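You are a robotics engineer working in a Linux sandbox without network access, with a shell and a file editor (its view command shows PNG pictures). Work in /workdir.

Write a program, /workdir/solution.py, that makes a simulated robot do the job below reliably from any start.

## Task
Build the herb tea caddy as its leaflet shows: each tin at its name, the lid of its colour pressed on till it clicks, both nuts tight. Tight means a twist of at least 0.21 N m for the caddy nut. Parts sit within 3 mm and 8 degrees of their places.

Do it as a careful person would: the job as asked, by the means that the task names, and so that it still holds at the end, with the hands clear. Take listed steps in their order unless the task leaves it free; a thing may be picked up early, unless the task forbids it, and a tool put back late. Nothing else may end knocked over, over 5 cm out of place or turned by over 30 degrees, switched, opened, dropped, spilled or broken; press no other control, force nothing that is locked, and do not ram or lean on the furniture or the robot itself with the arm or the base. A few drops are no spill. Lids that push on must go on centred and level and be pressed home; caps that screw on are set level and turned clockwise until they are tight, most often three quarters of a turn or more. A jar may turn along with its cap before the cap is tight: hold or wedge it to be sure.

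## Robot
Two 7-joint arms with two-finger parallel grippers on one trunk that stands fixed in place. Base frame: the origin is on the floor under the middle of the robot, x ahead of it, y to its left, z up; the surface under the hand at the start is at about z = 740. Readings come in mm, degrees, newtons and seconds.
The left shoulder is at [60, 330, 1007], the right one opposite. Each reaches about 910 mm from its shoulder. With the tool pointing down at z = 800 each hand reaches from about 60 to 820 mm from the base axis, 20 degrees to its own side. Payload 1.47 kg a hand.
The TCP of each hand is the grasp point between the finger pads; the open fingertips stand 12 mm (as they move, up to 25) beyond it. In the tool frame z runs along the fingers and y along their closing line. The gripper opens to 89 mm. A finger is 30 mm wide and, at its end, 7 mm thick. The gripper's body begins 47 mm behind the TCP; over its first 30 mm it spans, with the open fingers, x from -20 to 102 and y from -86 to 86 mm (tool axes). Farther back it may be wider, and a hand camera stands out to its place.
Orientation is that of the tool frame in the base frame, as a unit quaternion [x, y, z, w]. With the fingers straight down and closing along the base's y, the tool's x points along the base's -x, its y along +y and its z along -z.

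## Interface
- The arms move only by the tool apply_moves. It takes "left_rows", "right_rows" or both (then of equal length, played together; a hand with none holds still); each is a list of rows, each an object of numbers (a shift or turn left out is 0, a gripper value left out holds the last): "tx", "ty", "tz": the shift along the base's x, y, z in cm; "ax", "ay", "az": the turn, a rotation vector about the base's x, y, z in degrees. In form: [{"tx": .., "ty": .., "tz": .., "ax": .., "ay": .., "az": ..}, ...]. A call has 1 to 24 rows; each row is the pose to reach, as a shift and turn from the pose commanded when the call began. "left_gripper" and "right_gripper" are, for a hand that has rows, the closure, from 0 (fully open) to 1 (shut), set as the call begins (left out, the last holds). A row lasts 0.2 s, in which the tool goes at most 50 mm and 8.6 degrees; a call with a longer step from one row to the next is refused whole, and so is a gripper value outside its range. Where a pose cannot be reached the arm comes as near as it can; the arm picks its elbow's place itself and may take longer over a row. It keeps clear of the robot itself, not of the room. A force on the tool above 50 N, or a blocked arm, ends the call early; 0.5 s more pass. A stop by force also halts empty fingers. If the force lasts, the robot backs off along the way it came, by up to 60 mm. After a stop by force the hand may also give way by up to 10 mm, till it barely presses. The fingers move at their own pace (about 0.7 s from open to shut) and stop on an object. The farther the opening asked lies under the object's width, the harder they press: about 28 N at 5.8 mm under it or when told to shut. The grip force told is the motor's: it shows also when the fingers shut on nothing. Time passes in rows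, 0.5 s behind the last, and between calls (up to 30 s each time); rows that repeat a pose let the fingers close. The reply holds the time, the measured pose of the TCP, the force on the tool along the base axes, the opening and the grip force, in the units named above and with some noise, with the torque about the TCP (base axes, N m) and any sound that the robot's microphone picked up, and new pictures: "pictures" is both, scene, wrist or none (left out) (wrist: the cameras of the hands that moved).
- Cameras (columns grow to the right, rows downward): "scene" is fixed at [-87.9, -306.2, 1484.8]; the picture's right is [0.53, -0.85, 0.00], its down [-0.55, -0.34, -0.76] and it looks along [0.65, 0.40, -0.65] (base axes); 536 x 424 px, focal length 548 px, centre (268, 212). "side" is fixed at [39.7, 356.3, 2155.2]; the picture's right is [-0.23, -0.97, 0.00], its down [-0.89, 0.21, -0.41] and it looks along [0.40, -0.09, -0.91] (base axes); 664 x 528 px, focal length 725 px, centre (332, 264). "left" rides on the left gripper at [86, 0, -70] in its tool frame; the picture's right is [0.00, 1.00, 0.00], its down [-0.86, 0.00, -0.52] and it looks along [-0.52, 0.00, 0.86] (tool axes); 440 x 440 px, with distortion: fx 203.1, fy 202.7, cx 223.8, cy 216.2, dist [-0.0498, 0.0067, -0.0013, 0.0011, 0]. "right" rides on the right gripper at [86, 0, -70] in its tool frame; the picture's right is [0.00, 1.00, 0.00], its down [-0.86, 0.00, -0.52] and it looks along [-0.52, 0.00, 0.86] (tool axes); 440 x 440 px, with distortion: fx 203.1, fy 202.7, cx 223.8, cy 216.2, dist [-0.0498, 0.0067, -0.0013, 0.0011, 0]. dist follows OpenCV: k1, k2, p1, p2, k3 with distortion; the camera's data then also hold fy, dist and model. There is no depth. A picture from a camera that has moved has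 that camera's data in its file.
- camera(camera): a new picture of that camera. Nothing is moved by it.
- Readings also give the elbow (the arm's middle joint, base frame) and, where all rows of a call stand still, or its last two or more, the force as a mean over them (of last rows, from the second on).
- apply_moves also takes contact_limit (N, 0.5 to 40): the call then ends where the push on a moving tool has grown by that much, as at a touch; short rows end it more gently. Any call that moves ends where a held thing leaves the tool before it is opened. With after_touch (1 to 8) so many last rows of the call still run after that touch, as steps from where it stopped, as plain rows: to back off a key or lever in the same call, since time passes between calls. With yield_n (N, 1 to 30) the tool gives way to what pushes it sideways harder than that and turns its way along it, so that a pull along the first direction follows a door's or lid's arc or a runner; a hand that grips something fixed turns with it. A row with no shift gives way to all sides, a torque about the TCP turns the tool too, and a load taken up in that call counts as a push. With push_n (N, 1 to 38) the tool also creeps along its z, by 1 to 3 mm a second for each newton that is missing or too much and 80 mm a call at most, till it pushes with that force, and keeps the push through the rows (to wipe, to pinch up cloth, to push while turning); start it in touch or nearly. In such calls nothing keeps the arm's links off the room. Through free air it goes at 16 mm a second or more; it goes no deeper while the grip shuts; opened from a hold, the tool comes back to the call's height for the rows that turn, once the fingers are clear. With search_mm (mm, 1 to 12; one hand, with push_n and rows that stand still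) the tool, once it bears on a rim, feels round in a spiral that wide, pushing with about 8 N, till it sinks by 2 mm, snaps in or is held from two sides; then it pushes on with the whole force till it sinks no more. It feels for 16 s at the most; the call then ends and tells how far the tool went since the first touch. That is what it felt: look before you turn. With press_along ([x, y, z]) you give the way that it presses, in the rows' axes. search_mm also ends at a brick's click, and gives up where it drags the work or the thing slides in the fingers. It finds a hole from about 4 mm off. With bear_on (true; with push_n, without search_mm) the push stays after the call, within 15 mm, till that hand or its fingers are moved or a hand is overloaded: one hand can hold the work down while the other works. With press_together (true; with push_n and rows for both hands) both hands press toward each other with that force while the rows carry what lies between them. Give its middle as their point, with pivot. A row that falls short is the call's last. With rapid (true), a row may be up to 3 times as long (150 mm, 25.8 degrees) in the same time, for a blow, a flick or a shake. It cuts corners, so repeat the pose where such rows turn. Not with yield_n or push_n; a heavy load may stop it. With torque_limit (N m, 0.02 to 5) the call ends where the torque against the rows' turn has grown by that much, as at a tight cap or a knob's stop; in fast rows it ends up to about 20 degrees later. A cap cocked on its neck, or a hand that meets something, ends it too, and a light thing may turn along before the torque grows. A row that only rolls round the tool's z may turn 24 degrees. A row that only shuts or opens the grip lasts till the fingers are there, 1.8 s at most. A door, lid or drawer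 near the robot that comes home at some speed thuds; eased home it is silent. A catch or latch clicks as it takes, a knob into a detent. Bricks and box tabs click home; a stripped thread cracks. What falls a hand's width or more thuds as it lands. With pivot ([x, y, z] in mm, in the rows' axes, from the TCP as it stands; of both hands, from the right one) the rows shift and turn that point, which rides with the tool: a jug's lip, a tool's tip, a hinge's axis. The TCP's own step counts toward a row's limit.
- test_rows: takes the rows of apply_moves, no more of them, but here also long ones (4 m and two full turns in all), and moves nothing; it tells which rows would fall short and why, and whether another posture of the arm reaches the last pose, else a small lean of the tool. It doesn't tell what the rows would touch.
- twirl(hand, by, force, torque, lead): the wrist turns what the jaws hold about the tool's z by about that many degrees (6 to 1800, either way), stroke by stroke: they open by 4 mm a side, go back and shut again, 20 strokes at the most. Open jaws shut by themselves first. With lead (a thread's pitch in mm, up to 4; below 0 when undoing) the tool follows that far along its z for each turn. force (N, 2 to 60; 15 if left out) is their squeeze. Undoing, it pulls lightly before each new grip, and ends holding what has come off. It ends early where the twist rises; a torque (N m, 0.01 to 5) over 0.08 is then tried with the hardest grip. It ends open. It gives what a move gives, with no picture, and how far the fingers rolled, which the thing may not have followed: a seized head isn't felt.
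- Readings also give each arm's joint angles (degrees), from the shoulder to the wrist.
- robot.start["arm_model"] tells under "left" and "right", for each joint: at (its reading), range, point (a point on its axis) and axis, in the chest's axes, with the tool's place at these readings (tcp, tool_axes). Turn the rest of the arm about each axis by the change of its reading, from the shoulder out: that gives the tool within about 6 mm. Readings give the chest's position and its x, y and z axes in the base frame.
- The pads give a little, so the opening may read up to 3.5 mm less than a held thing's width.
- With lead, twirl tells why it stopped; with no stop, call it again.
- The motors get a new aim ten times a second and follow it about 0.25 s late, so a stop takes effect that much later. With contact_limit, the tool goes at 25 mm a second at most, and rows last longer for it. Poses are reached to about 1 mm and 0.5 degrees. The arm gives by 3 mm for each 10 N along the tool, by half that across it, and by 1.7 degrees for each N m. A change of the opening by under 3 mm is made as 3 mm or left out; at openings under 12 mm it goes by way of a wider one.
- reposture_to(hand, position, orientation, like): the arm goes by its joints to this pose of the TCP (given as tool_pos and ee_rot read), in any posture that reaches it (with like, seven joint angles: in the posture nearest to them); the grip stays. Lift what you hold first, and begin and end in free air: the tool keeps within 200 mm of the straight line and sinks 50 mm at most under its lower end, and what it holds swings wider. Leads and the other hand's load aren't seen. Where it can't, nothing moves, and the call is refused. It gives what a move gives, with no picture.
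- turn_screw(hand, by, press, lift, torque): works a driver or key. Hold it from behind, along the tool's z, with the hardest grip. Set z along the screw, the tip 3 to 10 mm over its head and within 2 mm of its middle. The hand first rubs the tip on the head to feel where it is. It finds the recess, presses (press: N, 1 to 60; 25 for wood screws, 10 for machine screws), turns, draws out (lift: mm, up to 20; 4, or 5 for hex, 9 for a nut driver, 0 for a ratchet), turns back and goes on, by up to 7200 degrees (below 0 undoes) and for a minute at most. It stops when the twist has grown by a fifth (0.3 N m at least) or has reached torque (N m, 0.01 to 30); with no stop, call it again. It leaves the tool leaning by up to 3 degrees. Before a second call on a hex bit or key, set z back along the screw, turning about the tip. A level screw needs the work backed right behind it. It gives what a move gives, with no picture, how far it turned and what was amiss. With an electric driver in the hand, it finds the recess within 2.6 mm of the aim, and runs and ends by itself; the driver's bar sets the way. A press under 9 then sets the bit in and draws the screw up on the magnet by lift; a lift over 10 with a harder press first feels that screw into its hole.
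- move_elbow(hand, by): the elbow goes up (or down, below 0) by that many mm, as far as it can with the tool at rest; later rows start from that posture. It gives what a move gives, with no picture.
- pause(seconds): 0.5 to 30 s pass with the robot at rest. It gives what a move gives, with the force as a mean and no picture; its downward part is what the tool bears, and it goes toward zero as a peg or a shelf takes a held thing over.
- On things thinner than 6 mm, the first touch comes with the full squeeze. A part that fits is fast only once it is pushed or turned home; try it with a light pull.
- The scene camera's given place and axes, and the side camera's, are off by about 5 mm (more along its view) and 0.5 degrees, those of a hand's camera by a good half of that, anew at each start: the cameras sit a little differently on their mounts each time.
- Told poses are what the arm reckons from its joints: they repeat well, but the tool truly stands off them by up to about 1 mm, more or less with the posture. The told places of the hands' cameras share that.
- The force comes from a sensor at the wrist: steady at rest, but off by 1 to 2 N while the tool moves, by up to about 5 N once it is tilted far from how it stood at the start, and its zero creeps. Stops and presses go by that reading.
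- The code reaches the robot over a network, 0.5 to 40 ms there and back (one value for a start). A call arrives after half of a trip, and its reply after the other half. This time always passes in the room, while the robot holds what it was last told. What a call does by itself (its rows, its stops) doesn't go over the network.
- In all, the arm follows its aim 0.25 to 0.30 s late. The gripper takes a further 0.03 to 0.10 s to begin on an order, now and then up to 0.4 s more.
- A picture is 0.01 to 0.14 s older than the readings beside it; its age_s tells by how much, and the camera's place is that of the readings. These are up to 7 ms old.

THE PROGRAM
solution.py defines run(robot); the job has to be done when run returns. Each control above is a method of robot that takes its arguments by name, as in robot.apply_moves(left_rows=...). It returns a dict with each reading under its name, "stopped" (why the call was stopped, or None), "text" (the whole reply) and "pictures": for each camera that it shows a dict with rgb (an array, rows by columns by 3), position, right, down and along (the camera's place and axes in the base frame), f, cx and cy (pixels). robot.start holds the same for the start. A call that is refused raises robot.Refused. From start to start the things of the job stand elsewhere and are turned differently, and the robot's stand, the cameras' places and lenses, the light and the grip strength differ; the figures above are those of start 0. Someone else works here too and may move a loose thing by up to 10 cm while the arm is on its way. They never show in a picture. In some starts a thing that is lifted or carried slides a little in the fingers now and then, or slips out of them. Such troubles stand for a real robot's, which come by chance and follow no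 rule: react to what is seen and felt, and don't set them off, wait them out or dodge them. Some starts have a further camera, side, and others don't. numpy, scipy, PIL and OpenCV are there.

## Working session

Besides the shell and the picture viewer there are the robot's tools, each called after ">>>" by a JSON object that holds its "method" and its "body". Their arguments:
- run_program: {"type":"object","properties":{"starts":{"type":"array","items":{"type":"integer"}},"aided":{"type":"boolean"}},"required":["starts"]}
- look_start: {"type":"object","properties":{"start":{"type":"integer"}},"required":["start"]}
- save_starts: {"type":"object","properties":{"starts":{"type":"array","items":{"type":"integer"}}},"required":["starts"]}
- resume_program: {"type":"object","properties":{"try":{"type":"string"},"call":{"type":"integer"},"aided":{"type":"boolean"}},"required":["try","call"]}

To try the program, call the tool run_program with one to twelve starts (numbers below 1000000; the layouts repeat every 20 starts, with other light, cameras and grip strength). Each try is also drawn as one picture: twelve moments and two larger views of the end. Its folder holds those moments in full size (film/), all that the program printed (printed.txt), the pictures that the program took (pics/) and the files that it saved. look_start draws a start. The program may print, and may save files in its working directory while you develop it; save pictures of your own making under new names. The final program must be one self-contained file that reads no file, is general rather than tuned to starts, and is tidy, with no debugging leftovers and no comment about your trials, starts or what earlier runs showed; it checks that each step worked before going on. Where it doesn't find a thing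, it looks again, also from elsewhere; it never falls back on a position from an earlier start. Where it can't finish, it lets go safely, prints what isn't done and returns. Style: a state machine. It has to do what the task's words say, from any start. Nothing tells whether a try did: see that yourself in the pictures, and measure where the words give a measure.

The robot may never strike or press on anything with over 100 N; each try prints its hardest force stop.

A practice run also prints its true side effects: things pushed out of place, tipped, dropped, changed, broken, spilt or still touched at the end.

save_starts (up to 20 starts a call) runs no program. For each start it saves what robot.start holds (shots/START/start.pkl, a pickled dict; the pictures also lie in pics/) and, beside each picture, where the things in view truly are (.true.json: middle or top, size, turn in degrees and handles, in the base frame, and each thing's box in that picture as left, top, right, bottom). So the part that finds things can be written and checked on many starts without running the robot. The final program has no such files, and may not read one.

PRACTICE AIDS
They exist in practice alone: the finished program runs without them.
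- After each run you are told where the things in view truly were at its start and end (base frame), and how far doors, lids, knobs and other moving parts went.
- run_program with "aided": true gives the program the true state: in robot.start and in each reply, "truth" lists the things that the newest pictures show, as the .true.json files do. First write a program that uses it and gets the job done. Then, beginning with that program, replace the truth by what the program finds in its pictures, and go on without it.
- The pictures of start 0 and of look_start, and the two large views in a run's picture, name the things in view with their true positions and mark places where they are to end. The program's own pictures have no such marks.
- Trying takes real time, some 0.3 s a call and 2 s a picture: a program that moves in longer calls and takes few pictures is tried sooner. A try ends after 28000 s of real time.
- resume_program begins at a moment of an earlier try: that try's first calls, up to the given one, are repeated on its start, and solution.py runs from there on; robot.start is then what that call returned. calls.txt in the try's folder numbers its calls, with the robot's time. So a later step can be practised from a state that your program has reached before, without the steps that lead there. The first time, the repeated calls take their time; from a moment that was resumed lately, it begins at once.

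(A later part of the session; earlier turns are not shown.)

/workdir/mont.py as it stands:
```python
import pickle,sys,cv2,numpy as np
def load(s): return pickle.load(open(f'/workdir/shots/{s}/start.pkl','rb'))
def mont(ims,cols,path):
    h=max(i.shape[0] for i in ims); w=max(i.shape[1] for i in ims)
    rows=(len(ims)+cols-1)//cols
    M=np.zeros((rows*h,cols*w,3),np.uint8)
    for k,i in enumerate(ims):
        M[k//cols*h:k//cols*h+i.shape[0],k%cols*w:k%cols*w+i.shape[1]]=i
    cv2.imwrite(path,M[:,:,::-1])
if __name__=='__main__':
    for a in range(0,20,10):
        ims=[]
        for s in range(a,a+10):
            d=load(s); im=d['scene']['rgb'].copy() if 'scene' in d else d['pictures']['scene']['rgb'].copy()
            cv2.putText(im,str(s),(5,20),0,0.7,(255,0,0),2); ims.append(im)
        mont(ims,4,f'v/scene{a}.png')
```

```bash
cd /workdir; cat src/p2_shapes.py
```

```text
# ---------------------------------------------------------------- shapes

class Solid:
    """A block given by its half sizes or, with round=True, a drum about its z."""

    def __init__(self, centre, half, round=False, turn=(0, 0, 0)):
        self.pose = Pose(centre, rot(turn))
        self.half = np.array(half, float)
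        self.round = round

    def distance(self, points):
        q = np.abs(self.pose.into(points))
        if self.round:
            q = np.stack([np.hypot(q[..., 0], q[..., 1]), q[..., 2]], -1) - self.half[1:]
        else:
            q = q - self.half
        return np.linalg.norm(np.maximum(q, 0), axis=-1) + np.minimum(q.max(-1), 0)

    def skin(self, spacing, edges=True):
        """Points spread over the surface, with or without its edges."""
        steps = [np.linspace(-h, h, max(2 if edges else 3, math.ceil(2 * h / spacing) + 1)) for h in self.half]
        grid = np.stack(np.meshgrid(*steps), -1).reshape(-1, 3)
        faces = (np.abs(grid) > self.half - 1e-6).sum(1)
        grid = grid[faces > 0 if edges else faces == 1]
        if self.round:
            grid[:, :2] = unit(grid[:, :2]) * np.abs(grid[:, :2]).max(1, keepdims=True)
        return self.pose.out(grid)


def block(x, y, z):
    """A block from its three spans; a single number stands for a span about zero."""
    spans = np.array([(-s, s) if np.isscalar(s) else s for s in (x, y, z)], float)
    return Solid(spans.mean(1), np.abs(spans[:, 1] - spans[:, 0]) / 2)


def drum(radius, low, high, x=0.0):
    return Solid((x, 0, (low + high) / 2), (radius, radius, (high - low) / 2), round=True)


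def line(a, b, spacing=5.0):
    """Edge marks along a line: rows of point, direction and whether it is a bright streak."""
    a, b = np.array(a, float), np.array(b, float)
    count = max(2, round(norm(b - a) / spacing))
    shares = (np.arange(count)[:, None] + 1) / (count + 1)
    return np.hstack([a + (b - a) * shares, np.tile(unit(b - a), (count, 1)), 0 * shares])


def ring(radius, z, count=32, x=0.0, streak=False):
    a = np.arange(count) * 2 * math.pi / count
    cos, sin = np.cos(a), np.sin(a)
    return np.stack([x + radius * cos, radius * sin, z + 0 * a, -sin, cos, 0 * a, streak + 0 * a], 1)


def rectangle(x, y, z, spacing=5.0):
    corners = [(x[0], y[0], z), (x[1], y[0], z), (x[1], y[1], z), (x[0], y[1], z)]
    return np.vstack([line(corners[i - 1], corners[i], spacing) for i in range(4)])


SIGNS = (-1, 1)
UPRIGHT, SLANTED, ON_END, ON_SIDE = (0, 0, 0), (0, 45, 0), (0, 90, 0), (90, 0, 0)


class Shape:
    """A kind of thing, with its origin in the middle of its top and its z up.

    solids give its bulk, marks its visible edges and paint its colours. rests lists the ways it
    may lie, each as a turn, the period of its looks about the vertical and how far it may lean.
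    A part has a width between the fingers, and a divider has slots, given by points within them.
    """

    def __init__(self, solids, marks=(), paint=(), rests=(), width=None, slots=()):
        self.solids, self.paint, self.rests, self.width, self.slots = solids, paint, rests, width, slots
        self.marks = np.vstack([np.zeros((0, 7)), *marks])
        corners = np.vstack([s.skin(1000) for s in solids])
        self.radius = float(np.linalg.norm(corners, axis=1).max())
        self.skin = np.vstack([s.skin(max(6, min(self.radius / 12, s.half.max() * 0.7))) for s in solids])
        self.height = -float(corners[:, 2].min())
        self.round = solids[0].round
        self.middle = solids[0].pose.p if width and not self.round else -UP * self.height / 2
        self.spots = [(colour, s.skin(max(5, s.half.max() / 5), s.round or not width)) for colour, s in paint]

    def edges(self, eye):
        """The marks, and the outlines that its drums show to this eye."""
        found = [self.marks]
        for s in self.solids if self.round else ():
            radius, far = s.half[0], max(norm(eye[:2]), s.half[0] + 0.1)
            for sign in SIGNS:
                way = spin(heading(eye) + sign * math.degrees(math.acos(radius / far)))[:, 0]
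                foot = s.pose.p + way * radius
                found.append(line(foot - UP * s.half[2], foot + UP * s.half[2], 4.0))
        return np.vstack(found)


CELLS = {"pink": (60, 30), "green": (0, 30), "yellow": (-60, 30),
         "orange": (60, -30), "purple": (0, -30), "blue": (-60, -30)}
BOX_HEIGHT, BOX_DEPTH = 49.7, 37.0
STUD_X, STUD_TOP = 122.3, 20.0
FOOT_TOP = 7.0


def box_shape():
    solids = [block(102, 74, (-49, -BOX_DEPTH))]
    marks, paint = [], [("wood", block(102, 74, (-20, 0)))]
    for s in SIGNS:
        lug = block((s * 102, s * 136), 17.5, (-16, 0))
        solids += [block(102, (s * 56, s * 74), (-49, 0)), block((s * 86, s * 102), 74, (-49, 0)),
                   lug, drum(3, 0, STUD_TOP, s * STUD_X)]
        paint.append(("wood", lug))
        marks += [line((-102, s * 74, 0), (102, s * 74, 0), 7),
                  line((s * 136, -17.5, 0), (s * 136, 17.5, 0))]
        for t in SIGNS:
            marks += [line((s * 102, t * 20, 0), (s * 102, t * 74, 0)),
                      line((s * 86, t * 5, 0), (s * 86, t * 56, 0)),
                      line((s * 103, t * 17.5, 0), (s * 136, t * 17.5, 0))]
    for colour, (x, y) in CELLS.items():
        near, far = math.copysign(61, y), math.copysign(73, y)
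        paint.append((colour, block((x - 24, x + 24), (near + y / 20, far - y / 20), (0, 1.2))))
        marks.append(line((x - 26, math.copysign(56, y), 0), (x + 26, math.copysign(56, y), 0)))
        if colour != "orange":
            marks.append(line((x - 26, near, 1.2), (x + 26, near, 1.2), 7))
            marks += [line((x + s * 26, near, 1.2), (x + s * 26, far, 1.2), 4) for s in SIGNS]
    return Shape(solids, marks, paint, [(UPRIGHT, 360, 0)])


def divider_shape(half, top_slots):
    body = block(half, 4, (-36.5, 0))
    cuts = [-half] + [x + s * 4.3 for x in top_slots for s in SIGNS] + [half]
    marks = [rectangle(span, (-4, 4), 0, 4) for span in zip(cuts[::2], cuts[1::2])]
    for s in SIGNS:
        marks.append(line((-half, s * 4, -36.5), (half, s * 4, -36.5), 8))
        marks += [line((t * half, s * 4, -36.5), (t * half, s * 4, 0)) for t in SIGNS]
        marks += [line((x, s * 4, -18), (x, s * 4, 0)) for x in cuts[1:-1]]
        if not top_slots:
            marks += [line((t * 4.3, s * 4, -36.5), (t * 4.3, s * 4, -18)) for t in SIGNS]
    paint = [("pale", block(half, 4, (-2, 0))), ("pale", body)]
    slots = [(x, 0, z - (0 if top_slots else 18.5)) for x in top_slots or (0,) for z in (-6, -9, -12)]
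    return Shape([body], marks, paint, [(UPRIGHT, 180, 0), (ON_SIDE, 360, 25)], 8.0, slots)


def tin_shape(colour):
    body, neck = drum(23, -60, -8), drum(21.4, -8, 0)
    marks = [ring(20.5, -0.3, 40, streak=True), ring(23, -60), ring(23, -8.5, 24)]
    paint = [(colour, body), ("tinted", drum(18, -1, 0))]
    shape = Shape([body, neck], marks, paint, [(UPRIGHT, 0, 15), (ON_END, 360, 0)], 45.8)
    lower = drum(23, -60, -36).skin(6)
    shape.spots = [(colour, lower[lower[:, 2] < -37]), shape.spots[1], ("plain", ring(21.5, -4)[:, :3])]
    return shape


def lid_shape(colour):
    body = drum(24.4, -14, 0)
    marks = [ring(24.0, -0.3, 48), ring(24.4, -14)]
    return Shape([body], marks, [(colour, body)], [(UPRIGHT, 0, 15), (ON_END, 180, 0)], 49.0)


def nut_shape():
    body = drum(13.8, -8.9, 0)
    marks = [ring(13.9, 0, 40), ring(13.8, -8.9), ring(3.3, 0, 12), ring(3.3, -14, 12), ring(8, -14, 16)]
    return Shape([body, drum(8, -14, -8.9)], marks, [("brass", body)], [(UPRIGHT, 0, 0), (ON_END, 180, 0)], 27.3)


def handle_shape():
    grip, foot = block(66, 9, (-15.6, 0)), -76.0
    solids, marks = [grip], []
    for s in SIGNS:
        solids += [block((s * 100, s * 136), 16, (-82, foot)),
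                   Solid((s * 85.2, 0, -39.6), (2, 8.6, 39), turn=(0, -s * 21.3, 0))]
        marks += [rectangle((s * 100, s * 136), (-16, 16), foot, 4),
                  rectangle((s * 100, s * 136), (-16, 16), -82, 6),
                  ring(3.3, foot, 10, s * STUD_X)]
        marks += [line((s * x, -8.6, -2.5), (s * x, 8.6, -2.5), 4) for x in (66.3, 71.3)]
        marks += [line((-64, s * 9, z), (64, s * 9, z), 7) for z in (-1.5, -14.5)]
        marks += [line((s * (101 - inward), t * 8.6, foot), (s * (72.5 - inward), t * 8.6, -3), 7)
                  for t in SIGNS for inward in (0, 5.2)]
    rests = [(UPRIGHT, 180, 0), ((95, 0, 0), 360, 8), ((180, 0, 0), 180, 0)]
    shape = Shape(solids, marks, [("beech", grip)], rests, 18.0)
    shape.spots += [("plain", steel.skin(10, edges=False)) for steel in solids[1:]]
    return shape


def leaflet_shape():
    """A card that leans back, toward its x. Its origin is the middle of its lower edge."""
    card = Pose(R=rot((0, 30, 0)))

    def patch(y, z, half):
        return Solid(card.out((0, y, z)), half, turn=(0, 30, 0))

    corners = card.out([(0, -212, 0), (0, 212, 0), (0, 212, 302), (0, -212, 302)])
    pictures = [(152, 35, 28), (25, 40, 38), (-127, 40, 44)]
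    pictures += [(y, 118, 32) for y in (152, 51, -51, -152)]
    solids = [Solid(card.out((2, 0, 151)), (2, 212, 151), turn=(0, 30, 0)),
              block((20, 150), 208, (-5, 20))]
    marks = [line(corners[i - 1], corners[i], 10) for i in range(4)]
    paint = [("tinted", patch(y, z, (6, half, 12))) for y, z, half in pictures]
    return Shape(solids, marks, paint, [((0, 0, -40), 80, 0)])


def mat_shape(x, y):
    body = block(x, y, (-9, 0))
    return Shape([body], [rectangle((-x, x), (-y, y), 0, 8)], [("mat", body)], [(UPRIGHT, 180, 0)])


def stands_shape(half):
    """The small blocks between which a divider stands at first."""
    solids = [block((x - 8, x + 8), 13, (-36.5, -23)) for x in (-0.64 * half, 0.64 * half)]
    return Shape(solids)


@functools.cache
def hand_shape(gap, whole):
    """The hand in the tool's frame. It is whole with the wrist and the camera."""
    tip, side = tip_length(gap), gap / 2
    solids = []
    for s in SIGNS:
        solids += [block(15, (s * side, s * (side + 7)), (tip - 8, tip)),
                   block(15, (s * side, s * (side + 14)), (tip - 43, tip - 8)),
                   block(17, (s * side, s * (side + 24)), (tip - 52, tip - 43)),
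                   block(17, (s * side, s * (side + 33)), (tip - 65, tip - 52)),
                   block(20, (s * 10, s * (side + 42)), (-85, min(-40, tip - 62)))]
    solids.append(block((-30, 22), 54, (-170, -47)))
    return Shape(solids + [drum(52, -300, -170), block((22, 102), 22, (-112, -57))] * whole)


def hand(tool, gap, whole=True):
    return Thing("hand", hand_shape(round(gap), whole), tool)


class Thing:
    """A shape at a pose, with the views that have shown it there."""

    def __init__(self, name, shape, pose=None):
        self.name, self.shape, self.pose = name, shape, pose
        self.views = []
        self.skinned = (None, None, None)

    def at(self, pose):
        return Thing(self.name, self.shape, pose)

    def distance(self, points):
        local = self.pose.into(points)
        return np.min([s.distance(local) for s in self.shape.solids], axis=0)

    def surface(self):
        """Points on its surface, and the lowest and highest corner of the box round them."""
        if self.skinned[0] is not self.pose:
            skin = self.pose.out(self.shape.skin)
            self.skinned = (self.pose, skin, np.array([skin.min(0), skin.max(0)]))
        return self.skinned[1:]

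    def clearance(self, other, most):
        """The room between the two things, counted up to most."""
        for a, b in ((self, other), (other, self)):
            (skin, bounds), (low, high) = a.surface(), b.surface()[1]
            if (bounds[0] > high + most).any() or (bounds[1] < low - most).any():
                break
            near = skin[((skin > low - max(most, 0)) & (skin < high + max(most, 0))).all(1)]
            if len(near):
                most = min(most, b.distance(near).min())
        return most

    @property
    def bottom(self):
        return self.surface()[1][0, 2]

    @property
    def middle(self):
        """The middle of its body; of the handle, that of its grip."""
        return self.pose.out(self.shape.middle)

    @property
    def flipped(self):
        """Its pose with top and bottom exchanged."""
        return self.pose.turned(rot(self.pose.x * 180), self.middle)

    @property
    def tilt(self):
        return angle(self.pose.z, UP)


@functools.lru_cache(256)
def stacked(placed):
    """The centres, axes, half sizes and roundness of all solids of these (shape, pose), as arrays."""
    solids = [(pose @ solid.pose, solid) for shape, pose in placed for solid in shape.solids]
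    return [np.array(column) for column in zip(*((pose.p, pose.R, s.half, s.round) for pose, s in solids))]


def hidden_by(things, eye, points, margin):
    """Which points are hidden from the eye by the things, if these are grown by margin."""
    hidden = np.zeros(len(points), bool)
    if not things:
        return hidden
    centres, axes, halves, drums = stacked(tuple((thing.shape, thing.pose) for thing in things))
    rays, starts, halves = points - eye, eye - centres, np.maximum(halves + margin, 0.01)
    k, n = np.nonzero((starts @ unit(rays).T) ** 2 > (starts ** 2 - halves ** 2).sum(1, keepdims=True))
    start, half = np.einsum("kj,kji->ik", starts, axes)[:, k], halves.T[:, k]
    ray = np.einsum("kj,kji->ik", rays[n], axes[k], order="C") + 1e-9
    one, two = (-half - start) / ray, (half - start) / ray
    enter, leave = np.minimum(one, two).max(0), np.maximum(one, two).min(0)
    a, b, c = ((u[0] * v[0] + u[1] * v[1]) for u, v in ((ray, ray), (ray, start), (start, start)))
    root = np.where(drums[k], np.sqrt(np.maximum(b * b - a * (c - half[0] ** 2), 0)), math.inf)
    enter, leave = np.maximum(enter, (-b - root) / a), np.minimum(leave, (-b + root) / a)
    hidden[n[(enter < leave) & (enter < 1) & (leave > 0)]] = True
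    return hidden
```

```bash
cd /workdir; cat src/p3_vision.py
```

```text
# ---------------------------------------------------------------- pictures

# Middle hue, half range of hues, least and greatest saturation.
COLOURS = {"pink": (340, 24, 0.13, 0.85), "green": (110, 38, 0.25, 1.1),
           "yellow": (50, 14, 0.44, 1.1), "orange": (22, 14, 0.50, 1.1),
           "purple": (274, 26, 0.22, 1.1), "blue": (223, 19, 0.30, 1.1),
           "wood": (25, 14, 0.33, 1.1), "pale": (40, 12, 0.20, 0.80),
           "beech": (34, 17, 0.24, 0.80), "brass": (48, 16, 0.25, 1.1),
           "tinted": (0, 360, 0.27, 1.1), "plain": (0, 360, -1.0, 0.30),
           "mat": (160, 55, 0.07, 0.36), "ground": (0, 360, -1.0, 0.42)}


def ramp(value, width):
    return np.clip(0.5 + value / width, 0, 1)


def sample(image, pixels, method=cv2.INTER_LINEAR):
    grid = np.asarray(pixels, np.float32)
    return cv2.remap(image, grid if grid.ndim == 3 else grid[:, None], None, method)


class Camera:
    """A hand camera: its lens, its place on the tool and its colour balance."""

    def __init__(self, picture, tool):
        axes = Rotation.from_matrix(np.array([picture["right"], picture["down"], picture["along"]], float).T)
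        self.mount = tool.inverse() @ Pose(picture["position"], axes.as_matrix())
        self.focal = np.array([picture["f"], picture.get("fy", picture["f"])])
        self.centre = np.array([picture["cx"], picture["cy"]])
        self.dist = np.array(picture.get("dist", [0] * 5), float)
        self.rows, self.columns = picture["rgb"].shape[:2]
        grid = np.stack(np.meshgrid(np.arange(0, self.columns, 4), np.arange(0, self.rows, 4)), -1)
        flat = cv2.undistortPoints((grid.reshape(-1, 1, 2) + 1.5 - self.centre) / self.focal,
                                   np.eye(3), self.dist)[:, 0]
        self.rays = np.column_stack([flat, np.ones(len(flat))])
        self.balance = np.ones(3, np.float32)

    def take_balance(self, pictures):
        """Make the brighter of the greyish surfaces in these pictures neutral."""
        pixels = np.vstack([cv2.blur(p, (5, 5))[:self.rows * 3 // 4:3, ::3].reshape(-1, 3) for p in pictures])
        top, low = pixels.max(1).astype(float), pixels.min(1)
        grey = (top - low < 0.25 * top) & (top > 50) & (top < 240)
        if grey.sum() > 200:
            pixels = pixels[grey & (top >= np.median(top[grey]))].astype(np.float32)
            self.balance = 1 / np.median(pixels / pixels.mean(1, keepdims=True), axis=0)

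    def project(self, local):
        depth = local[..., 2]
        x, y = (local[..., i] / np.maximum(depth, 1.0) for i in (0, 1))
        k1, k2, p1, p2, k3 = self.dist
        r = np.minimum(x * x + y * y, 9.0)
        bent = np.stack([x * k + 2 * p1 * x * y + p2 * (r + 2 * x * x),
                         y * k + p1 * (r + 2 * y * y) + 2 * p2 * x * y], -1)
        return np.where(depth[..., None] > 15, np.clip(bent * self.focal + self.centre, -99, 999), -99)


class View:
    """A picture of a hand camera, with the tool's pose and opening."""

    def __init__(self, camera, rgb, tool, gap):
        self.camera, self.rgb, self.tool, self.fingers = camera, rgb, tool, hand(tool, gap, whole=False)
        self.image = cv2.GaussianBlur(self.rgb.astype(np.float32), (0, 0), 0.7)
        self.maps = {}

    @property
    def pose(self):
        return self.tool @ self.camera.mount

    def project(self, points):
        return self.camera.project(self.pose.into(points))

    def colour(self, name):
        """How much each pixel has this colour, from 0 to 1."""
        if "hsv" not in self.maps:
            smooth = cv2.GaussianBlur(self.image, (0, 0), 0.7) * self.camera.balance
            self.maps["hsv"] = cv2.split(cv2.cvtColor(smooth + 3, cv2.COLOR_RGB2HSV))
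        if name not in self.maps:
            hue, saturation, value = self.maps["hsv"]
            middle, half, least, most = COLOURS[name]
            self.maps[name] = (ramp(half - np.abs(wrap(hue - middle)), 8) * ramp(value - 24, 12)
                               * ramp(saturation - least, 0.08) * ramp(most - saturation, 0.08))
        return self.maps[name]

    def shows(self, points, thing, others):
        """Which of these points of the thing can be seen."""
        u = self.project(points)
        seen = (u > 5).all(1) & (u < np.subtract(self.rgb.shape[1::-1], 6)).all(1)
        if seen.any():
            eye, inside = self.pose.p, points[seen]
            screens = (([thing], 0, -0.6), ([self.fingers], 1.5, 0.8), (others, 1.5, 0.0), (others, 9, 2.0))
            seen[seen] = ~np.any([hidden_by(things, eye, inside + unit(eye - inside) * ahead, margin)
                                  for things, ahead, margin in screens], axis=0)
        return seen

    def open_pixels(self, things):
        """1 where the picture shows neither the hand nor any of the things."""
        camera, far = self.camera, self.pose.out(self.camera.rays * 2000)
        for thing in (self.fingers, *things):
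            if thing.pose not in self.maps:
                self.maps[thing.pose] = hidden_by([thing], self.pose.p, far, 1.0)
        clear = ~np.any([self.maps[thing.pose] for thing in (self.fingers, *things)], axis=0)
        clear = clear.reshape(-1, math.ceil(camera.columns / 4)).astype(np.float32)
        return cv2.resize(clear, (camera.columns, camera.rows))

    def edges(self, marks, reach):
        """Look across each mark for the edge, up to reach pixels off.

        Gives the pixels found, the directions across the marks and where an edge was there.
        """
        u = self.project(marks[:, :3])
        along = unit(self.project(marks[:, :3] + marks[:, 3:6] * 0.5) - u)
        across = along[:, ::-1] * [-1, 1]
        steps = np.arange(-reach - 2.5, reach + 2.51, 0.25)
        grid = u[:, None] + steps[:, None] * across[:, None]
        profile = sum(sample(self.image, grid + k * along[:, None], cv2.INTER_CUBIC)
                      for k in (-1.2, 0, 1.2)) / 3
        white = profile.min(2)
        strength = np.where(marks[:, 6:] > 0, white[:, 8:-8] - (white[:, :-16] + white[:, 16:]) / 2,
                            np.linalg.norm(profile[:, 10:-6] - profile[:, 6:-10], axis=2))
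        left, middle, right = strength[:, :-2], strength[:, 1:-1], strength[:, 2:]
        offsets = steps[9:-9]
        merit = np.where((middle >= left) & (middle > right), middle, 0)
        best = np.argmax(merit * np.exp(-0.8 * (offsets / reach) ** 2), axis=1)
        a, b, c = (v[np.arange(len(best)), best] for v in (left, middle, right))
        offset = offsets[best] + np.clip(0.125 * (a - c) / (a - 2 * b + c - 1e-6), -0.2, 0.2)
        return u + offset[:, None] * across, across, merit[np.arange(len(best)), best] > 6


# ---------------------------------------------------------------- fitting shapes to pictures

# How far a pose may be off: three shifts in mm, then three turns in degrees.
LOOSE = (20, 20, 10, 10, 10, 10)
STANDING = (20, 20, 5, 0.1, 0.1, 10)
RESTING = (20, 20, 3, 0.5, 0.5, 10)
SEATED = (10, 10, 0.3, 0.3, 0.3, 3)
SLIDING = (20, 20, 0.02, 0.01, 0.01, 10)
HELD_OUT = (3, 3, 3, 4, 4, 4)
HELD_ASKEW = (2, 1, 3, 12, 4, 2)
HELD_FAST = (0.5, 0.2, 0.5, 0.1, 0.3, 0.1)
HELD_LOOSELY = (0.7, 0.2, 4, 0.1, 2, 0.1)
HELD_LEVEL = (0.05, 0.05, 4, 0.05, 0.05, 0.05)
COARSE, FINE = (6, 4, 3, 2, 1.5), (3, 2, 1.5, 1.5)
# The merits from which a thing counts as found, no other views are taken and no other pose is tried.
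FOUND, LIKELY, SURE = 0.18, 0.3, 0.42
SHADE = 0.45


def visible_marks(thing, view, others):
    marks = thing.shape.edges(thing.pose.into(view.pose.p))
    marks = np.hstack([thing.pose.out(marks[:, :3]), marks[:, 3:6] @ thing.pose.R.T, marks[:, 6:]])
    return marks[view.shows(marks[:, :3], thing, others)]


def fit(things, views, others, slack, reaches=FINE, axes=np.eye(3), camera=None):
    """Move the things, within the slack along these axes, till their edges match the views.

    With camera, that camera's place on its tool is adjusted along with them.
    """
    count = 6 * len(things)
    spread = np.array(list(slack) * len(things) + ([3, 3, 3, 0.5, 0.5, 0.5] if camera else []), float)
    moved = np.zeros(len(spread))
    for reach in reaches:
        slopes, misses = [], []
        for k, thing in enumerate(things):
            rest = list(others) + things[:k] + things[k + 1:]
            for view in views:
                marks = visible_marks(thing, view, rest)
                if len(marks) < 4:
                    continue
                found, across, good = view.edges(marks, reach)
                points, found, across = marks[good, :3], found[good], across[good]
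                now = view.project(points)
                pull = np.stack([((view.project(points + d * 0.1) - now) * across).sum(1) * 10
                                 for d in np.eye(3)], 1)
                slope = np.zeros((len(points), len(spread)))
                turn = np.radians(np.cross(points - thing.pose.p, pull))
                slope[:, 6 * k:6 * k + 6] = np.hstack([pull @ axes, turn @ axes])
                if view.camera is camera:
                    eye = view.pose
                    turn = np.radians(np.cross(points - eye.p, pull))
                    slope[:, count:] = -np.hstack([pull @ eye.R, turn @ eye.R])
                slopes.append(slope)
                misses.append(((found - now) * across).sum(1))
        if not slopes:
            return
        slope, miss, step = np.vstack(slopes), np.concatenate(misses), 0 * moved
        for scale in (reach, reach / 2, reach / 4, reach / 4):
            weighted = slope.T / (1 + ((miss - slope @ step) / scale) ** 2) / max(1, reach / 2) ** 2
            step = np.linalg.solve(weighted @ slope + np.diag(spread ** -2),
                                   weighted @ miss - moved / spread ** 2)
        moved += step
        for thing, part in zip(things, step.reshape(-1, 6)):
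            turn = rot(axes @ part[3:])
            if thing.shape.round:
                turn = swing(thing.pose.z, turn @ thing.pose.z)
            thing.pose = thing.pose.turned(turn).shifted(axes @ part[:3])
        if camera:
            camera.mount = camera.mount @ Pose(step[-6:-3], rot(step[-3:]))


def evidence(thing, views, others):
    """The share of its edges and of its colours that show where the thing is thought to be.

    The edges along each of its axes are counted apart, so that the many long ones cannot make up for the ends.
    """
    hits, counts, spots = np.zeros(3), np.zeros(3), {}
    for view in views:
        marks = visible_marks(thing, view, others)
        if len(marks) < 4:
            continue
        found, _, good = view.edges(marks, 2.5)
        good &= np.linalg.norm(found - view.project(marks[:, :3]), axis=1) < 1.0
        ways = np.abs(marks[:, 3:6] @ thing.pose.R).argmax(1)
        hits += np.bincount(ways[good], minlength=3)
        counts += np.bincount(ways, minlength=3)
        for colour, points in thing.shape.spots:
            points = thing.pose.out(points)
            points = points[view.shows(points, thing, others)]
            if len(points):
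                spots.setdefault(colour, []).append(sample(view.colour(colour), view.project(points)))
    chief = thing.shape.spots[0][0]
    shares = [np.vstack(values).mean() if colour == chief else 0.3 + 0.7 * np.vstack(values).mean()
              for colour, values in spots.items()]
    if not shares:
        return 0.0, 0.0
    weights = np.sqrt(counts)
    edges = np.prod(((hits + 0.5) / (counts + 2)) ** (weights / weights.sum()))
    return edges, math.prod(shares) ** (1 / len(shares))


def merit(thing, views, others, shade=0.0):
    """How well the views show the thing at its pose. The share shade of its colours is taken on trust."""
    edges, colours = evidence(thing, views, others)
    return edges * (shade + (1 - shade) * colours)


def calibrate(camera, things, views, slack):
    """Find the camera's true place on its tool by the things in these views, from several first guesses."""
    mount, poses, results = camera.mount, [thing.pose for thing in things], []
    own = [view for view in views if view.camera is camera]
    for shift in [0 * UP] + [spin(a)[:, 0] * (9 if a % 60 else 4.5) for a in range(0, 360, 30)]:
        camera.mount, trials = mount.shifted(shift), list(map(Thing.at, things, poses))
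        for reaches in ((8, 6, 4, 3), (3, 2, 1.5)):
            fit(trials, views, [], slack, reaches, camera=camera)
        results.append((sum(evidence(trial, own, [])[0] for trial in trials), camera.mount, trials))
    _, camera.mount, trials = max(results, key=first_item)
    fit(trials, views, [], slack, camera=camera)
    for thing, trial in zip(things, trials):
        thing.pose = trial.pose


def shows_underside(part, view, others):
    """Whether the upper face of a lid or a nut has the dark ring of its underside, and is not smooth."""
    body = part.shape.solids[0]
    face = part.pose.shifted(-part.pose.z * 2 * body.half[2] * (part.tilt > 90))
    rings = np.array([face.out(ring(body.half[0] - inward, 0, 24)[:, :3]) for inward in range(7, 1, -1)])
    seen = view.shows(rings[-1], part, others)
    if seen.sum() < 16:
        return part.tilt > 90
    light = sample(view.image, view.project(rings))[:, seen].sum(2) + 1
    return np.median(light.min(0) / light.max(0)) < 0.85


def slots_filled(divider, views):
    """How much of the divider's colour the views show where its slots should be."""
    points = divider.pose.out(divider.shape.slots)
    return np.mean([sample(view.colour("pale"), view.project(points)) for view in views])


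def poses_near(thing, flips):
    """Other poses from which a fit may come out better."""
    pose, foot = thing.pose, thing.pose.out(-UP * thing.shape.height)
    ways = [spin(heading(pose.y) + a)[:, 0] for a in range(0, 360, 90)]
    poses = [pose.shifted(way * 7) for way in ways]
    if thing.shape.round and thing.tilt < 45:
        poses += [pose.turned(swing(pose.z, UP), about) for about in (foot, pose.p)]
        poses += [pose.turned(rot(way * 10), foot) for way in ways]
    if not thing.shape.round and thing.tilt > 45:
        poses += [pose.turned(rot(pose.x * s * 10), about) for s in SIGNS for about in (foot, pose.p)]
    return poses + [thing.flipped] * flips


def poses_caught(thing):
    """Poses in which a part stays when it falls aslant into the place where it has this pose."""
    lift = UP * (thing.shape.height - 20) / 2
    if not thing.shape.round:
        return [thing.pose.turned(rot(thing.pose.y * s * 15), thing.middle).shifted(1.5 * lift) for s in SIGNS]
    return [pose.turned(rot(spin(a)[:, 1] * 48), thing.middle).shifted(spin(a)[:, 0] * aside + lift)
            for pose in (thing.pose, thing.flipped) for a in range(0, 360, 30) for aside in (5, 14)]


def poses_scattered(thing):
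    """Poses all round that of the thing, for one that may lie at any slant."""
    offsets = np.random.default_rng(0).normal(size=(40, 2, 3))
    reach = min(20.0, 700 / thing.shape.radius)
    poses = [thing.pose.turned(rot(turn * reach), thing.middle).shifted(shift * 8) for turn, shift in offsets]
    return [thing.flipped] + poses


class Mosaic:
    """Views laid over each other on level planes, without the pixels that show the given things."""

    def __init__(self, views, things, area, cell):
        self.views, self.cell, self.planes = views, cell, {}
        self.open = [view.open_pixels(things) for view in views]
        self.ground = np.stack(np.meshgrid(*(np.arange(a, b, cell) for a, b in zip(*area))), -1)

    def plane(self, colour, z):
        """How much of the colour the views show at this height, as a mean over those that see it."""
        if (colour, z) not in self.planes:
            points = np.dstack([self.ground, np.full(self.ground.shape[:2], z)]).astype(np.float32)
            total = looks = 0
            for view, clear in zip(self.views, self.open):
                u = view.project(points)
                total = total + sample(view.colour(colour) * clear, u)
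                looks = looks + sample(0.7 * clear + 0.3 * view.open_pixels([]), u)
            self.planes[colour, z] = total / (looks + 0.3)
        return self.planes[colour, z]

    def table_outline(self):
        """The corners of the outline round the largest stretches of bare table or mat, if there are any."""
        bare = cv2.morphologyEx(np.uint8(self.plane("ground", TABLE) > 0.5), cv2.MORPH_OPEN, np.ones((5, 5)))
        outlines = cv2.findContours(bare, cv2.RETR_EXTERNAL, cv2.CHAIN_APPROX_SIMPLE)[0]
        large = [line for line in outlines if cv2.contourArea(line) > 0.3 * max(map(cv2.contourArea, outlines))]
        return cv2.convexHull(np.vstack(large))[:, 0] * self.cell + self.ground[0, 0] if large else None


class Search(Mosaic):
    """The search for a thing by its shape and colours, in an area and within the table's outline.

    A thing that may have fallen can lean, and lie the other way up or at the table's very edge.
    The pixels that show other things are left out, unless it is looked for on top of them.
    """

    def __init__(self, thing, views, others, area, outline, fallen, on_top=False):
        super().__init__(views, [] if on_top else others, area, max(3.0, thing.shape.radius / 40))
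        self.thing, self.shape, self.others, self.fallen = thing, thing.shape, others, fallen
        top = np.zeros(self.ground.shape[:2], np.uint8)
        cv2.fillConvexPoly(top, np.int32(np.round((outline - self.ground[0, 0]) / self.cell)), 1)
        self.table = top if fallen else cv2.erode(top, np.ones([1 + 2 * round(18 / self.cell)] * 2))

    def match(self, lie):
        """For each place on the ground, how well the shape fits there when it lies so."""
        cells = math.ceil((self.shape.radius + 12) / self.cell)
        steps = np.arange(-cells, cells + 1) * self.cell
        patch = np.stack(np.meshgrid(steps, steps, [0.0]), -1)[:, :, 0]
        cues, scores = {}, []
        for colour, solid in self.shape.paint:
            cues.setdefault((colour, round(lie.out(solid.pose.p)[2])), []).append(solid)
        for (colour, z), solids in cues.items():
            gap = np.min([s.distance(lie.into(patch + UP * z)) for s in solids], axis=0)
            inside, halo = gap < 0.3, (gap > self.cell) & (gap < self.cell + 8)
            if inside.sum() > 20:
                side = np.round(np.arctan2(*np.gradient(gap)) * 2 / math.pi).astype(int) % 4
                halo = halo / (1 + np.bincount(side[halo], minlength=4)[side])
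                kernel = (inside / inside.sum() - halo / halo.sum()).astype(np.float32)
                scores.append(cv2.filter2D(self.plane(colour, z), -1, kernel, borderType=cv2.BORDER_CONSTANT))
        return scores[0] * np.mean([0.3 + 0.7 * score.clip(0) for score in scores[1:]] or [1.0], axis=0)

    def guesses(self, rest, floor):
        """The likeliest poses of the shape in one of its ways to lie."""
        turn, period, _ = rest
        lift = floor - (self.shape.skin @ rot(turn).T)[:, 2].min()
        step = min(20.0, 200 * self.cell / self.shape.radius)
        lie = Pose(UP * lift + rot(turn)[:, 2] * LEVEL * self.shape.height / 2, rot(turn))
        lies = [Pose(R=spin(yaw)) @ lie for yaw in np.linspace(0, period, max(1, round(period / step)), endpoint=False)]
        scores = np.array([self.match(lie) for lie in lies]) * self.table
        least = max(0.04, 0.45 * scores.max())
        for _ in range(3):
            k, row, column = np.unravel_index(np.argmax(scores), scores.shape)
            if scores[k, row, column] < least:
                return
            place = self.ground[row, column]
            yield lies[k].shifted([*place, 0])
            scores[:, np.linalg.norm(self.ground - place, axis=2) < 0.6 * self.shape.radius] = 0

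    def possible(self, thing):
        """Whether it would lie on the table there, neither in the air nor within a part."""
        if not sample(self.table, [(thing.middle[:2] - self.ground[0, 0]) / self.cell], cv2.INTER_NEAREST):
            return False
        low = thing.bottom < TABLE + 28
        lies = low and abs(wrap(thing.tilt, 90)) < 28
        may_lean = low or self.shape.radius > 25 or abs(wrap(thing.tilt, 180)) < 28
        leans = may_lean and any(thing.clearance(other, 9.0) < 8 for other in self.others)
        if self.shape.width and not ((lies or leans) and thing.bottom > TABLE - 12):
            return False
        walls = [other for other in self.others if other.name == "box" or other.shape.slots]
        if self.fallen and self.shape.round and any(thing.clearance(wall, 0.0) < -4.6 for wall in walls):
            return False
        share, most, rise = (0.5, 0.2, 4) if self.shape.round else (0.75, 0.12 if self.fallen else 0.02, 0)
        core = thing.middle + share * (thing.surface()[0] - thing.middle) + thing.pose.z * rise
        return all((other.distance(core) < 0).mean() < most for other in self.others
                   if other.shape.width or other.name == "box")

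    def tried(self, starts, slack, shade=0.0):
        """The merit and the pose of the best fit from these starts."""
        views = [view for view in self.views if len(visible_marks(self.thing.at(starts[0]), view, [])) > 12]
        best = (0.0, None)
        for start in starts:
            trial = self.thing.at(start)
            fit([trial], views, self.others, slack, COARSE)
            score = merit(trial, self.views, self.others, shade)
            if score > best[0] and self.possible(trial):
                best = (score, trial.pose)
        return best

    def bettered(self, found, starts_from, slack):
        """Go on from a merit and a pose for as long as the starts round that pose give better fits."""
        while found[1]:
            before, found = found, max(found, self.tried(starts_from(self.thing.at(found[1])), slack), key=first_item)
            if found[0] < before[0] + 0.02:
                break
        return found

    def best(self, floor, enough):
        """The merit and the pose of the best fit on a floor of about that height."""
        best = (0.0, None)
        for rest in self.shape.rests + [(SLANTED, 360, 0)] * (self.fallen and self.shape.round):
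            turn, _, lean = rest
            lean = max(lean, 15 * self.fallen)
            slack = LOOSE if lean else RESTING if self.shape.width else STANDING
            found = (0.0, None)
            for pose in self.guesses(rest, floor):
                middle, axes = self.thing.at(pose).middle, (pose.x, pose.y)[:1 + (self.shape.round or self.fallen)]
                starts = [pose] + [pose.turned(rot(axis * s * lean)) for axis in axes for s in SIGNS if lean]
                if self.shape.width and not self.shape.round:
                    starts += [pose.shifted(pose.x * s * 9) for s in SIGNS]
                if turn in (ON_END, SLANTED):
                    starts = [pose.turned(spin(a), middle) for a in range(0, 360, 45)]
                    starts += [start.shifted(start.z * self.shape.height / 4) for start in starts]
                elif turn != UPRIGHT and self.shape.width:
                    starts += [start.turned(spin(180), middle) for start in starts]
                found = max(found, self.tried(starts, slack), key=first_item)
            flips = bool(self.shape.width) and (turn != UPRIGHT or self.fallen and self.shape.round)
            best = max(best, self.bettered(found, functools.partial(poses_near, flips=flips), slack), key=first_item)
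            if best[0] > enough and self.thing.at(best[1]).tilt < 30:
                break
        return best
```

```bash
cd /workdir; cat dev/s3.py; cat dev/v3.py; cat dev/off.py
```

```text
exec(open('/workdir/dev/off.py').read())
import os,re
D=pickle.load(open('/workdir/dev/near.pkl','rb')); ST=pickle.load(open('/workdir/shots/0/start.pkl','rb'))
def mid(t): return t.pose.p - t.pose.z * t.shape.height / 2
def case(key):
    e=D[key]; cams={}
    for n,c in e['cams'].items():
        cam=Camera(dict(ST['pictures'][n],f=c['focal'][0],fy=c['focal'][1],cx=c['centre'][0],cy=c['centre'][1],dist=c['dist']),Pose()); cam.mount,cam.balance=Pose(*c['mount']),c['balance']; cams[n]=cam
    V=[View(cams[r['arm']],cv2.imdecode(r['rgb'],1),Pose(*r['tool']),r['gap']) for r in e['raw']]
    sc=Scene(); sc.outline=e['outline']; mats=list(sc.mats); named={t.name:t for t in (sc.box,sc.leaflet,*sc.parts)}
    for n,p,R in e['things']: (mats.pop(0) if n=='mat' else named[n]).pose=Pose(p,R)
    for n in e['seats']: named[n].seat=sc.box.pose.inverse()@named[n].pose
    part=named[e['name']]; part.disturbed=True; part.troubles=1
    return e,sc,part,V
def where(e):
    box=[Pose(p,R) for n,p,R in e['things'] if n=='box'][0]
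    c=np.array(e['truth']['centre'],float) if e['truth'] else e['after'][0][0] if e['after'] else None
    return None if c is None else box.into(c)
def on_box(e):
    q=where(e); return q is not None and abs(q[0])<140 and abs(q[1])<80 and q[2]>-40
if __name__=='__main__' and len(sys.argv)>2:
    keys=[k for k,e in D.items() if re.search(sys.argv[2],k+' '+e['name']+(' ON' if on_box(e) else ' OFF')) and not (where(e) is not None and where(e)[2]<-100)]
    if sys.argv[1]!='-': keys=keys[int(sys.argv[1])::2]
    for k in keys:
        e,sc,part,V=case(k); t=time.time(); ok=sc.find_near(part,V,e['centre']); t=time.time()-t; q=e['truth']; o=sc.others(part)
        ref=part.at(Pose(*e['after'][0])) if e['after'] else None
        c,tilt=(np.array(q['centre'],float),q['tilt']) if q else (mid(ref),ref.tilt) if ref else (0*UP,0)
        good=ok and norm(mid(part)-c)<5 and abs(part.tilt-tilt)<12
        print('%-8s %-20s %s t%-3d ref %s | %s %s %.0fs'%(k,e['name'],sc.box.pose.into(c).round(),tilt,'%.2f'%merit(ref,V,o) if ref else '-','ok  ' if good else 'BAD ' if ok else 'NONE',
              'd%.0f t%.0f e%.2f c%.2f'%(norm(mid(part)-c),part.tilt,*evidence(part,V,o)) if ok else '',t),flush=True)
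# v3.py KEY... : whole search views with the found pose (red) and the reference pose (green)
import sys; keys=sys.argv[1:]; sys.argv=sys.argv[:1]
exec(open('/workdir/dev/s3.py').read())
ims=[]
for k in keys:
    e,sc,part,V=case(k); ok=sc.find_near(part,V,e['centre']); ref=part.at(Pose(*e['after'][0])) if e['after'] else None
    print(k,ok,ps(part.pose),ok and evidence(part,V,sc.others(part)),ref and evidence(ref,V,sc.others(part)))
    for v in V:
        im=v.rgb.copy()
        for t,c in ((ref,(0,255,0)),(part if ok else None,(255,0,255))):
            if t:
                for u in v.project(visible_marks(t,v,sc.others(part))[:,:3]): cv2.circle(im,(int(u[0]*16),int(u[1]*16)),10,c,-1,cv2.LINE_AA,4)
        cv2.putText(im,k,(4,16),0,0.55,(255,255,0),2); ims.append(im[:360])
mont(ims,3,'/tmp/a.png')
import pickle,sys,time,glob,numpy as np
sys.path.insert(0,'/workdir')
from mont import mont
for f in sorted(glob.glob('/workdir/src/p[1-5]_*.py')): exec(compile(open(f).read(),f,'exec'))
np.set_printoptions(suppress=True,precision=1,linewidth=170)
TRUTH=pickle.load(open('/workdir/truth.pkl','rb'))
NAMES={'herb caddy box':'box','long divider':'long divider','cross divider':'cross divider','chamomile tin':'yellow tin','mint tin':'green tin','horchata tin':'pink tin','aniseed tin':'blue tin','guayusa tin':'purple tin','verbena tin':'orange tin','caddy handle':'handle'}
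def myname(n): return NAMES.get(n,n.replace('tin lid','lid'))
def loadviews(run):
    S=pickle.load(open(f'/workdir/runs/{run}/shots.pkl','rb')); cams={}; V=[]
    for p in S:
        if 'tool' not in p: continue
        T=Pose(*p['tool'])
        if p['cam'] not in cams: cams[p['cam']]=Camera(p,T); cams[p['cam']].take_balance([q['rgb'] for q in S if q['cam']==p['cam']]); cams[p['cam']].name=p['cam']
        v=View(cams[p['cam']],p,p['gap']); v.tag=p['tag']; V.append(v)
    return V,cams
def overlay(v,things,sc=2,others=None,fingers=False):
    im=cv2.resize(v.rgb,None,fx=sc,fy=sc,interpolation=cv2.INTER_CUBIC)
    for t in things:
        m=visible_marks(t,v,[o for o in (things if others is None else others) if o is not t])
        for u in (v.project(m[:,:3])+.5)*sc-.5: cv2.circle(im,(int(u[0]*16),int(u[1]*16)),14,(255,0,0),-1,cv2.LINE_AA,4)
    if fingers:
        c=cv2.resize(v.open_pixels([]),None,fx=sc,fy=sc); im[(c>.3)&(c<.7)]=(0,255,255)
    return im
def shape_of(n):
    k=n.split()
    if k[-1]=='lid': return lid_shape(k[0])
    if k[-1]=='tin': return tin_shape(k[0])
    return dict(box=box_shape,leaflet=leaflet_shape,handle=handle_shape,nut=nut_shape,long=lambda:divider_shape(89.5,(-30,30)),cross=lambda:divider_shape(59.5,()),mat=lambda:mat_shape(160,139))[k[0]]()
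def found(s): return [Thing(n,shape_of(n),Pose(p,R)) for n,p,R in pickle.load(open(f'/workdir/dev/found{s}.pkl','rb'))]
def survey(s): return loadviews(glob.glob(f'/workdir/runs/01[67]_start{s}')[0].split('/')[-1])
def crop(v,things,p,size=300,sc=4,others=None):
    u=v.project(np.array([p],float))[0]; M=np.array([[sc,0,size/2-sc*u[0]],[0,sc,size/2-sc*u[1]]])
    im=cv2.warpAffine(v.rgb,M,(size,size),flags=cv2.INTER_CUBIC)
    for t in things:
        m=visible_marks(t,v,[o for o in (things if others is None else others) if o is not t])
        for w in v.project(m[:,:3])@M[:,:2].T+M[:,2]: cv2.circle(im,(int(w[0]*16),int(w[1]*16)),16,(255,0,0),-1,cv2.LINE_AA,4)
    return im
class Log:
    def __init__(s,run):
        run=glob.glob(f'/workdir/runs/{run}*')[0]; s.run=run; s.start=int(run.split('start')[-1])
        s.L=pickle.load(open(run+'/log.pkl','rb')); s.snaps=[e for e in s.L if e['kind']=='snap']; s.refits=[e for e in s.L if e['kind']=='refit']
        s.cams={}
        st=pickle.load(open('/workdir/shots/0/start.pkl','rb'))
        for n,c in s.snaps[-1]['cams'].items():
            cam=Camera(dict(st['pictures'][n],f=c['focal'][0],fy=c['focal'][1],cx=c['centre'][0],cy=c['centre'][1],dist=c['dist']),Pose())
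            cam.mount,cam.balance,cam.name=Pose(*c['mount']),c['balance'],n; s.cams[n]=cam
        s.raw={e['index']:e for e in s.L if e['kind']=='view'}; s.V={}
    def view(s,i):
        if i not in s.V:
            e=s.raw[i]; cam=s.cams[e['arm']]; P=Pose(*e['tool'])
            if 'offset' in e: P=P@Pose(e['offset']).inverse()@Pose(s.snaps[-1]['cams'][e['arm']]['offset'])
            s.V[i]=View(cam,cv2.imdecode(e['rgb'],1),P,e['gap']); s.V[i].index=i; s.V[i].gap=e['gap']; s.V[i].truth=e.get('truth')
        return s.V[i]
    def survey(s):
        n=[e for e in s.snaps if e['tag']=='survey'][0]['pics']
        return [s.view(i) for i in sorted(s.raw) if i<=n]
    def scene(s,pic=None,tag=None,last=True):
        E=[e for e in s.snaps if (pic is None or e['pics']==pic) and (tag is None or e['tag']==tag)]
        e=E[-1 if last else 0]; sc=Scene(); mats=list(sc.mats)
        for n,p,R in e['things']:
            t=mats.pop(0) if n=='mat' else [t for t in (sc.box,sc.leaflet,*sc.parts) if t.name==n][0]
            t.pose=Pose(p,R)
        return sc
def ps(P): return '[%.1f %.1f %.1f|%.0f/%.0f]' % (*P.p, heading(P.x), angle(P.z, UP)) if P else None
def true_of(v,name,near):
    n=name.replace('first ','').replace('second ',''); E=[e for e in (v['truth'] if isinstance(v,dict) else v.truth) or [] if myname(e['name'])==n]
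    return min(E,key=lambda e:norm(e['centre']-near)) if E else None
R22=['022_start%d'%s for s in (42,45,49,53,54,57)]
```

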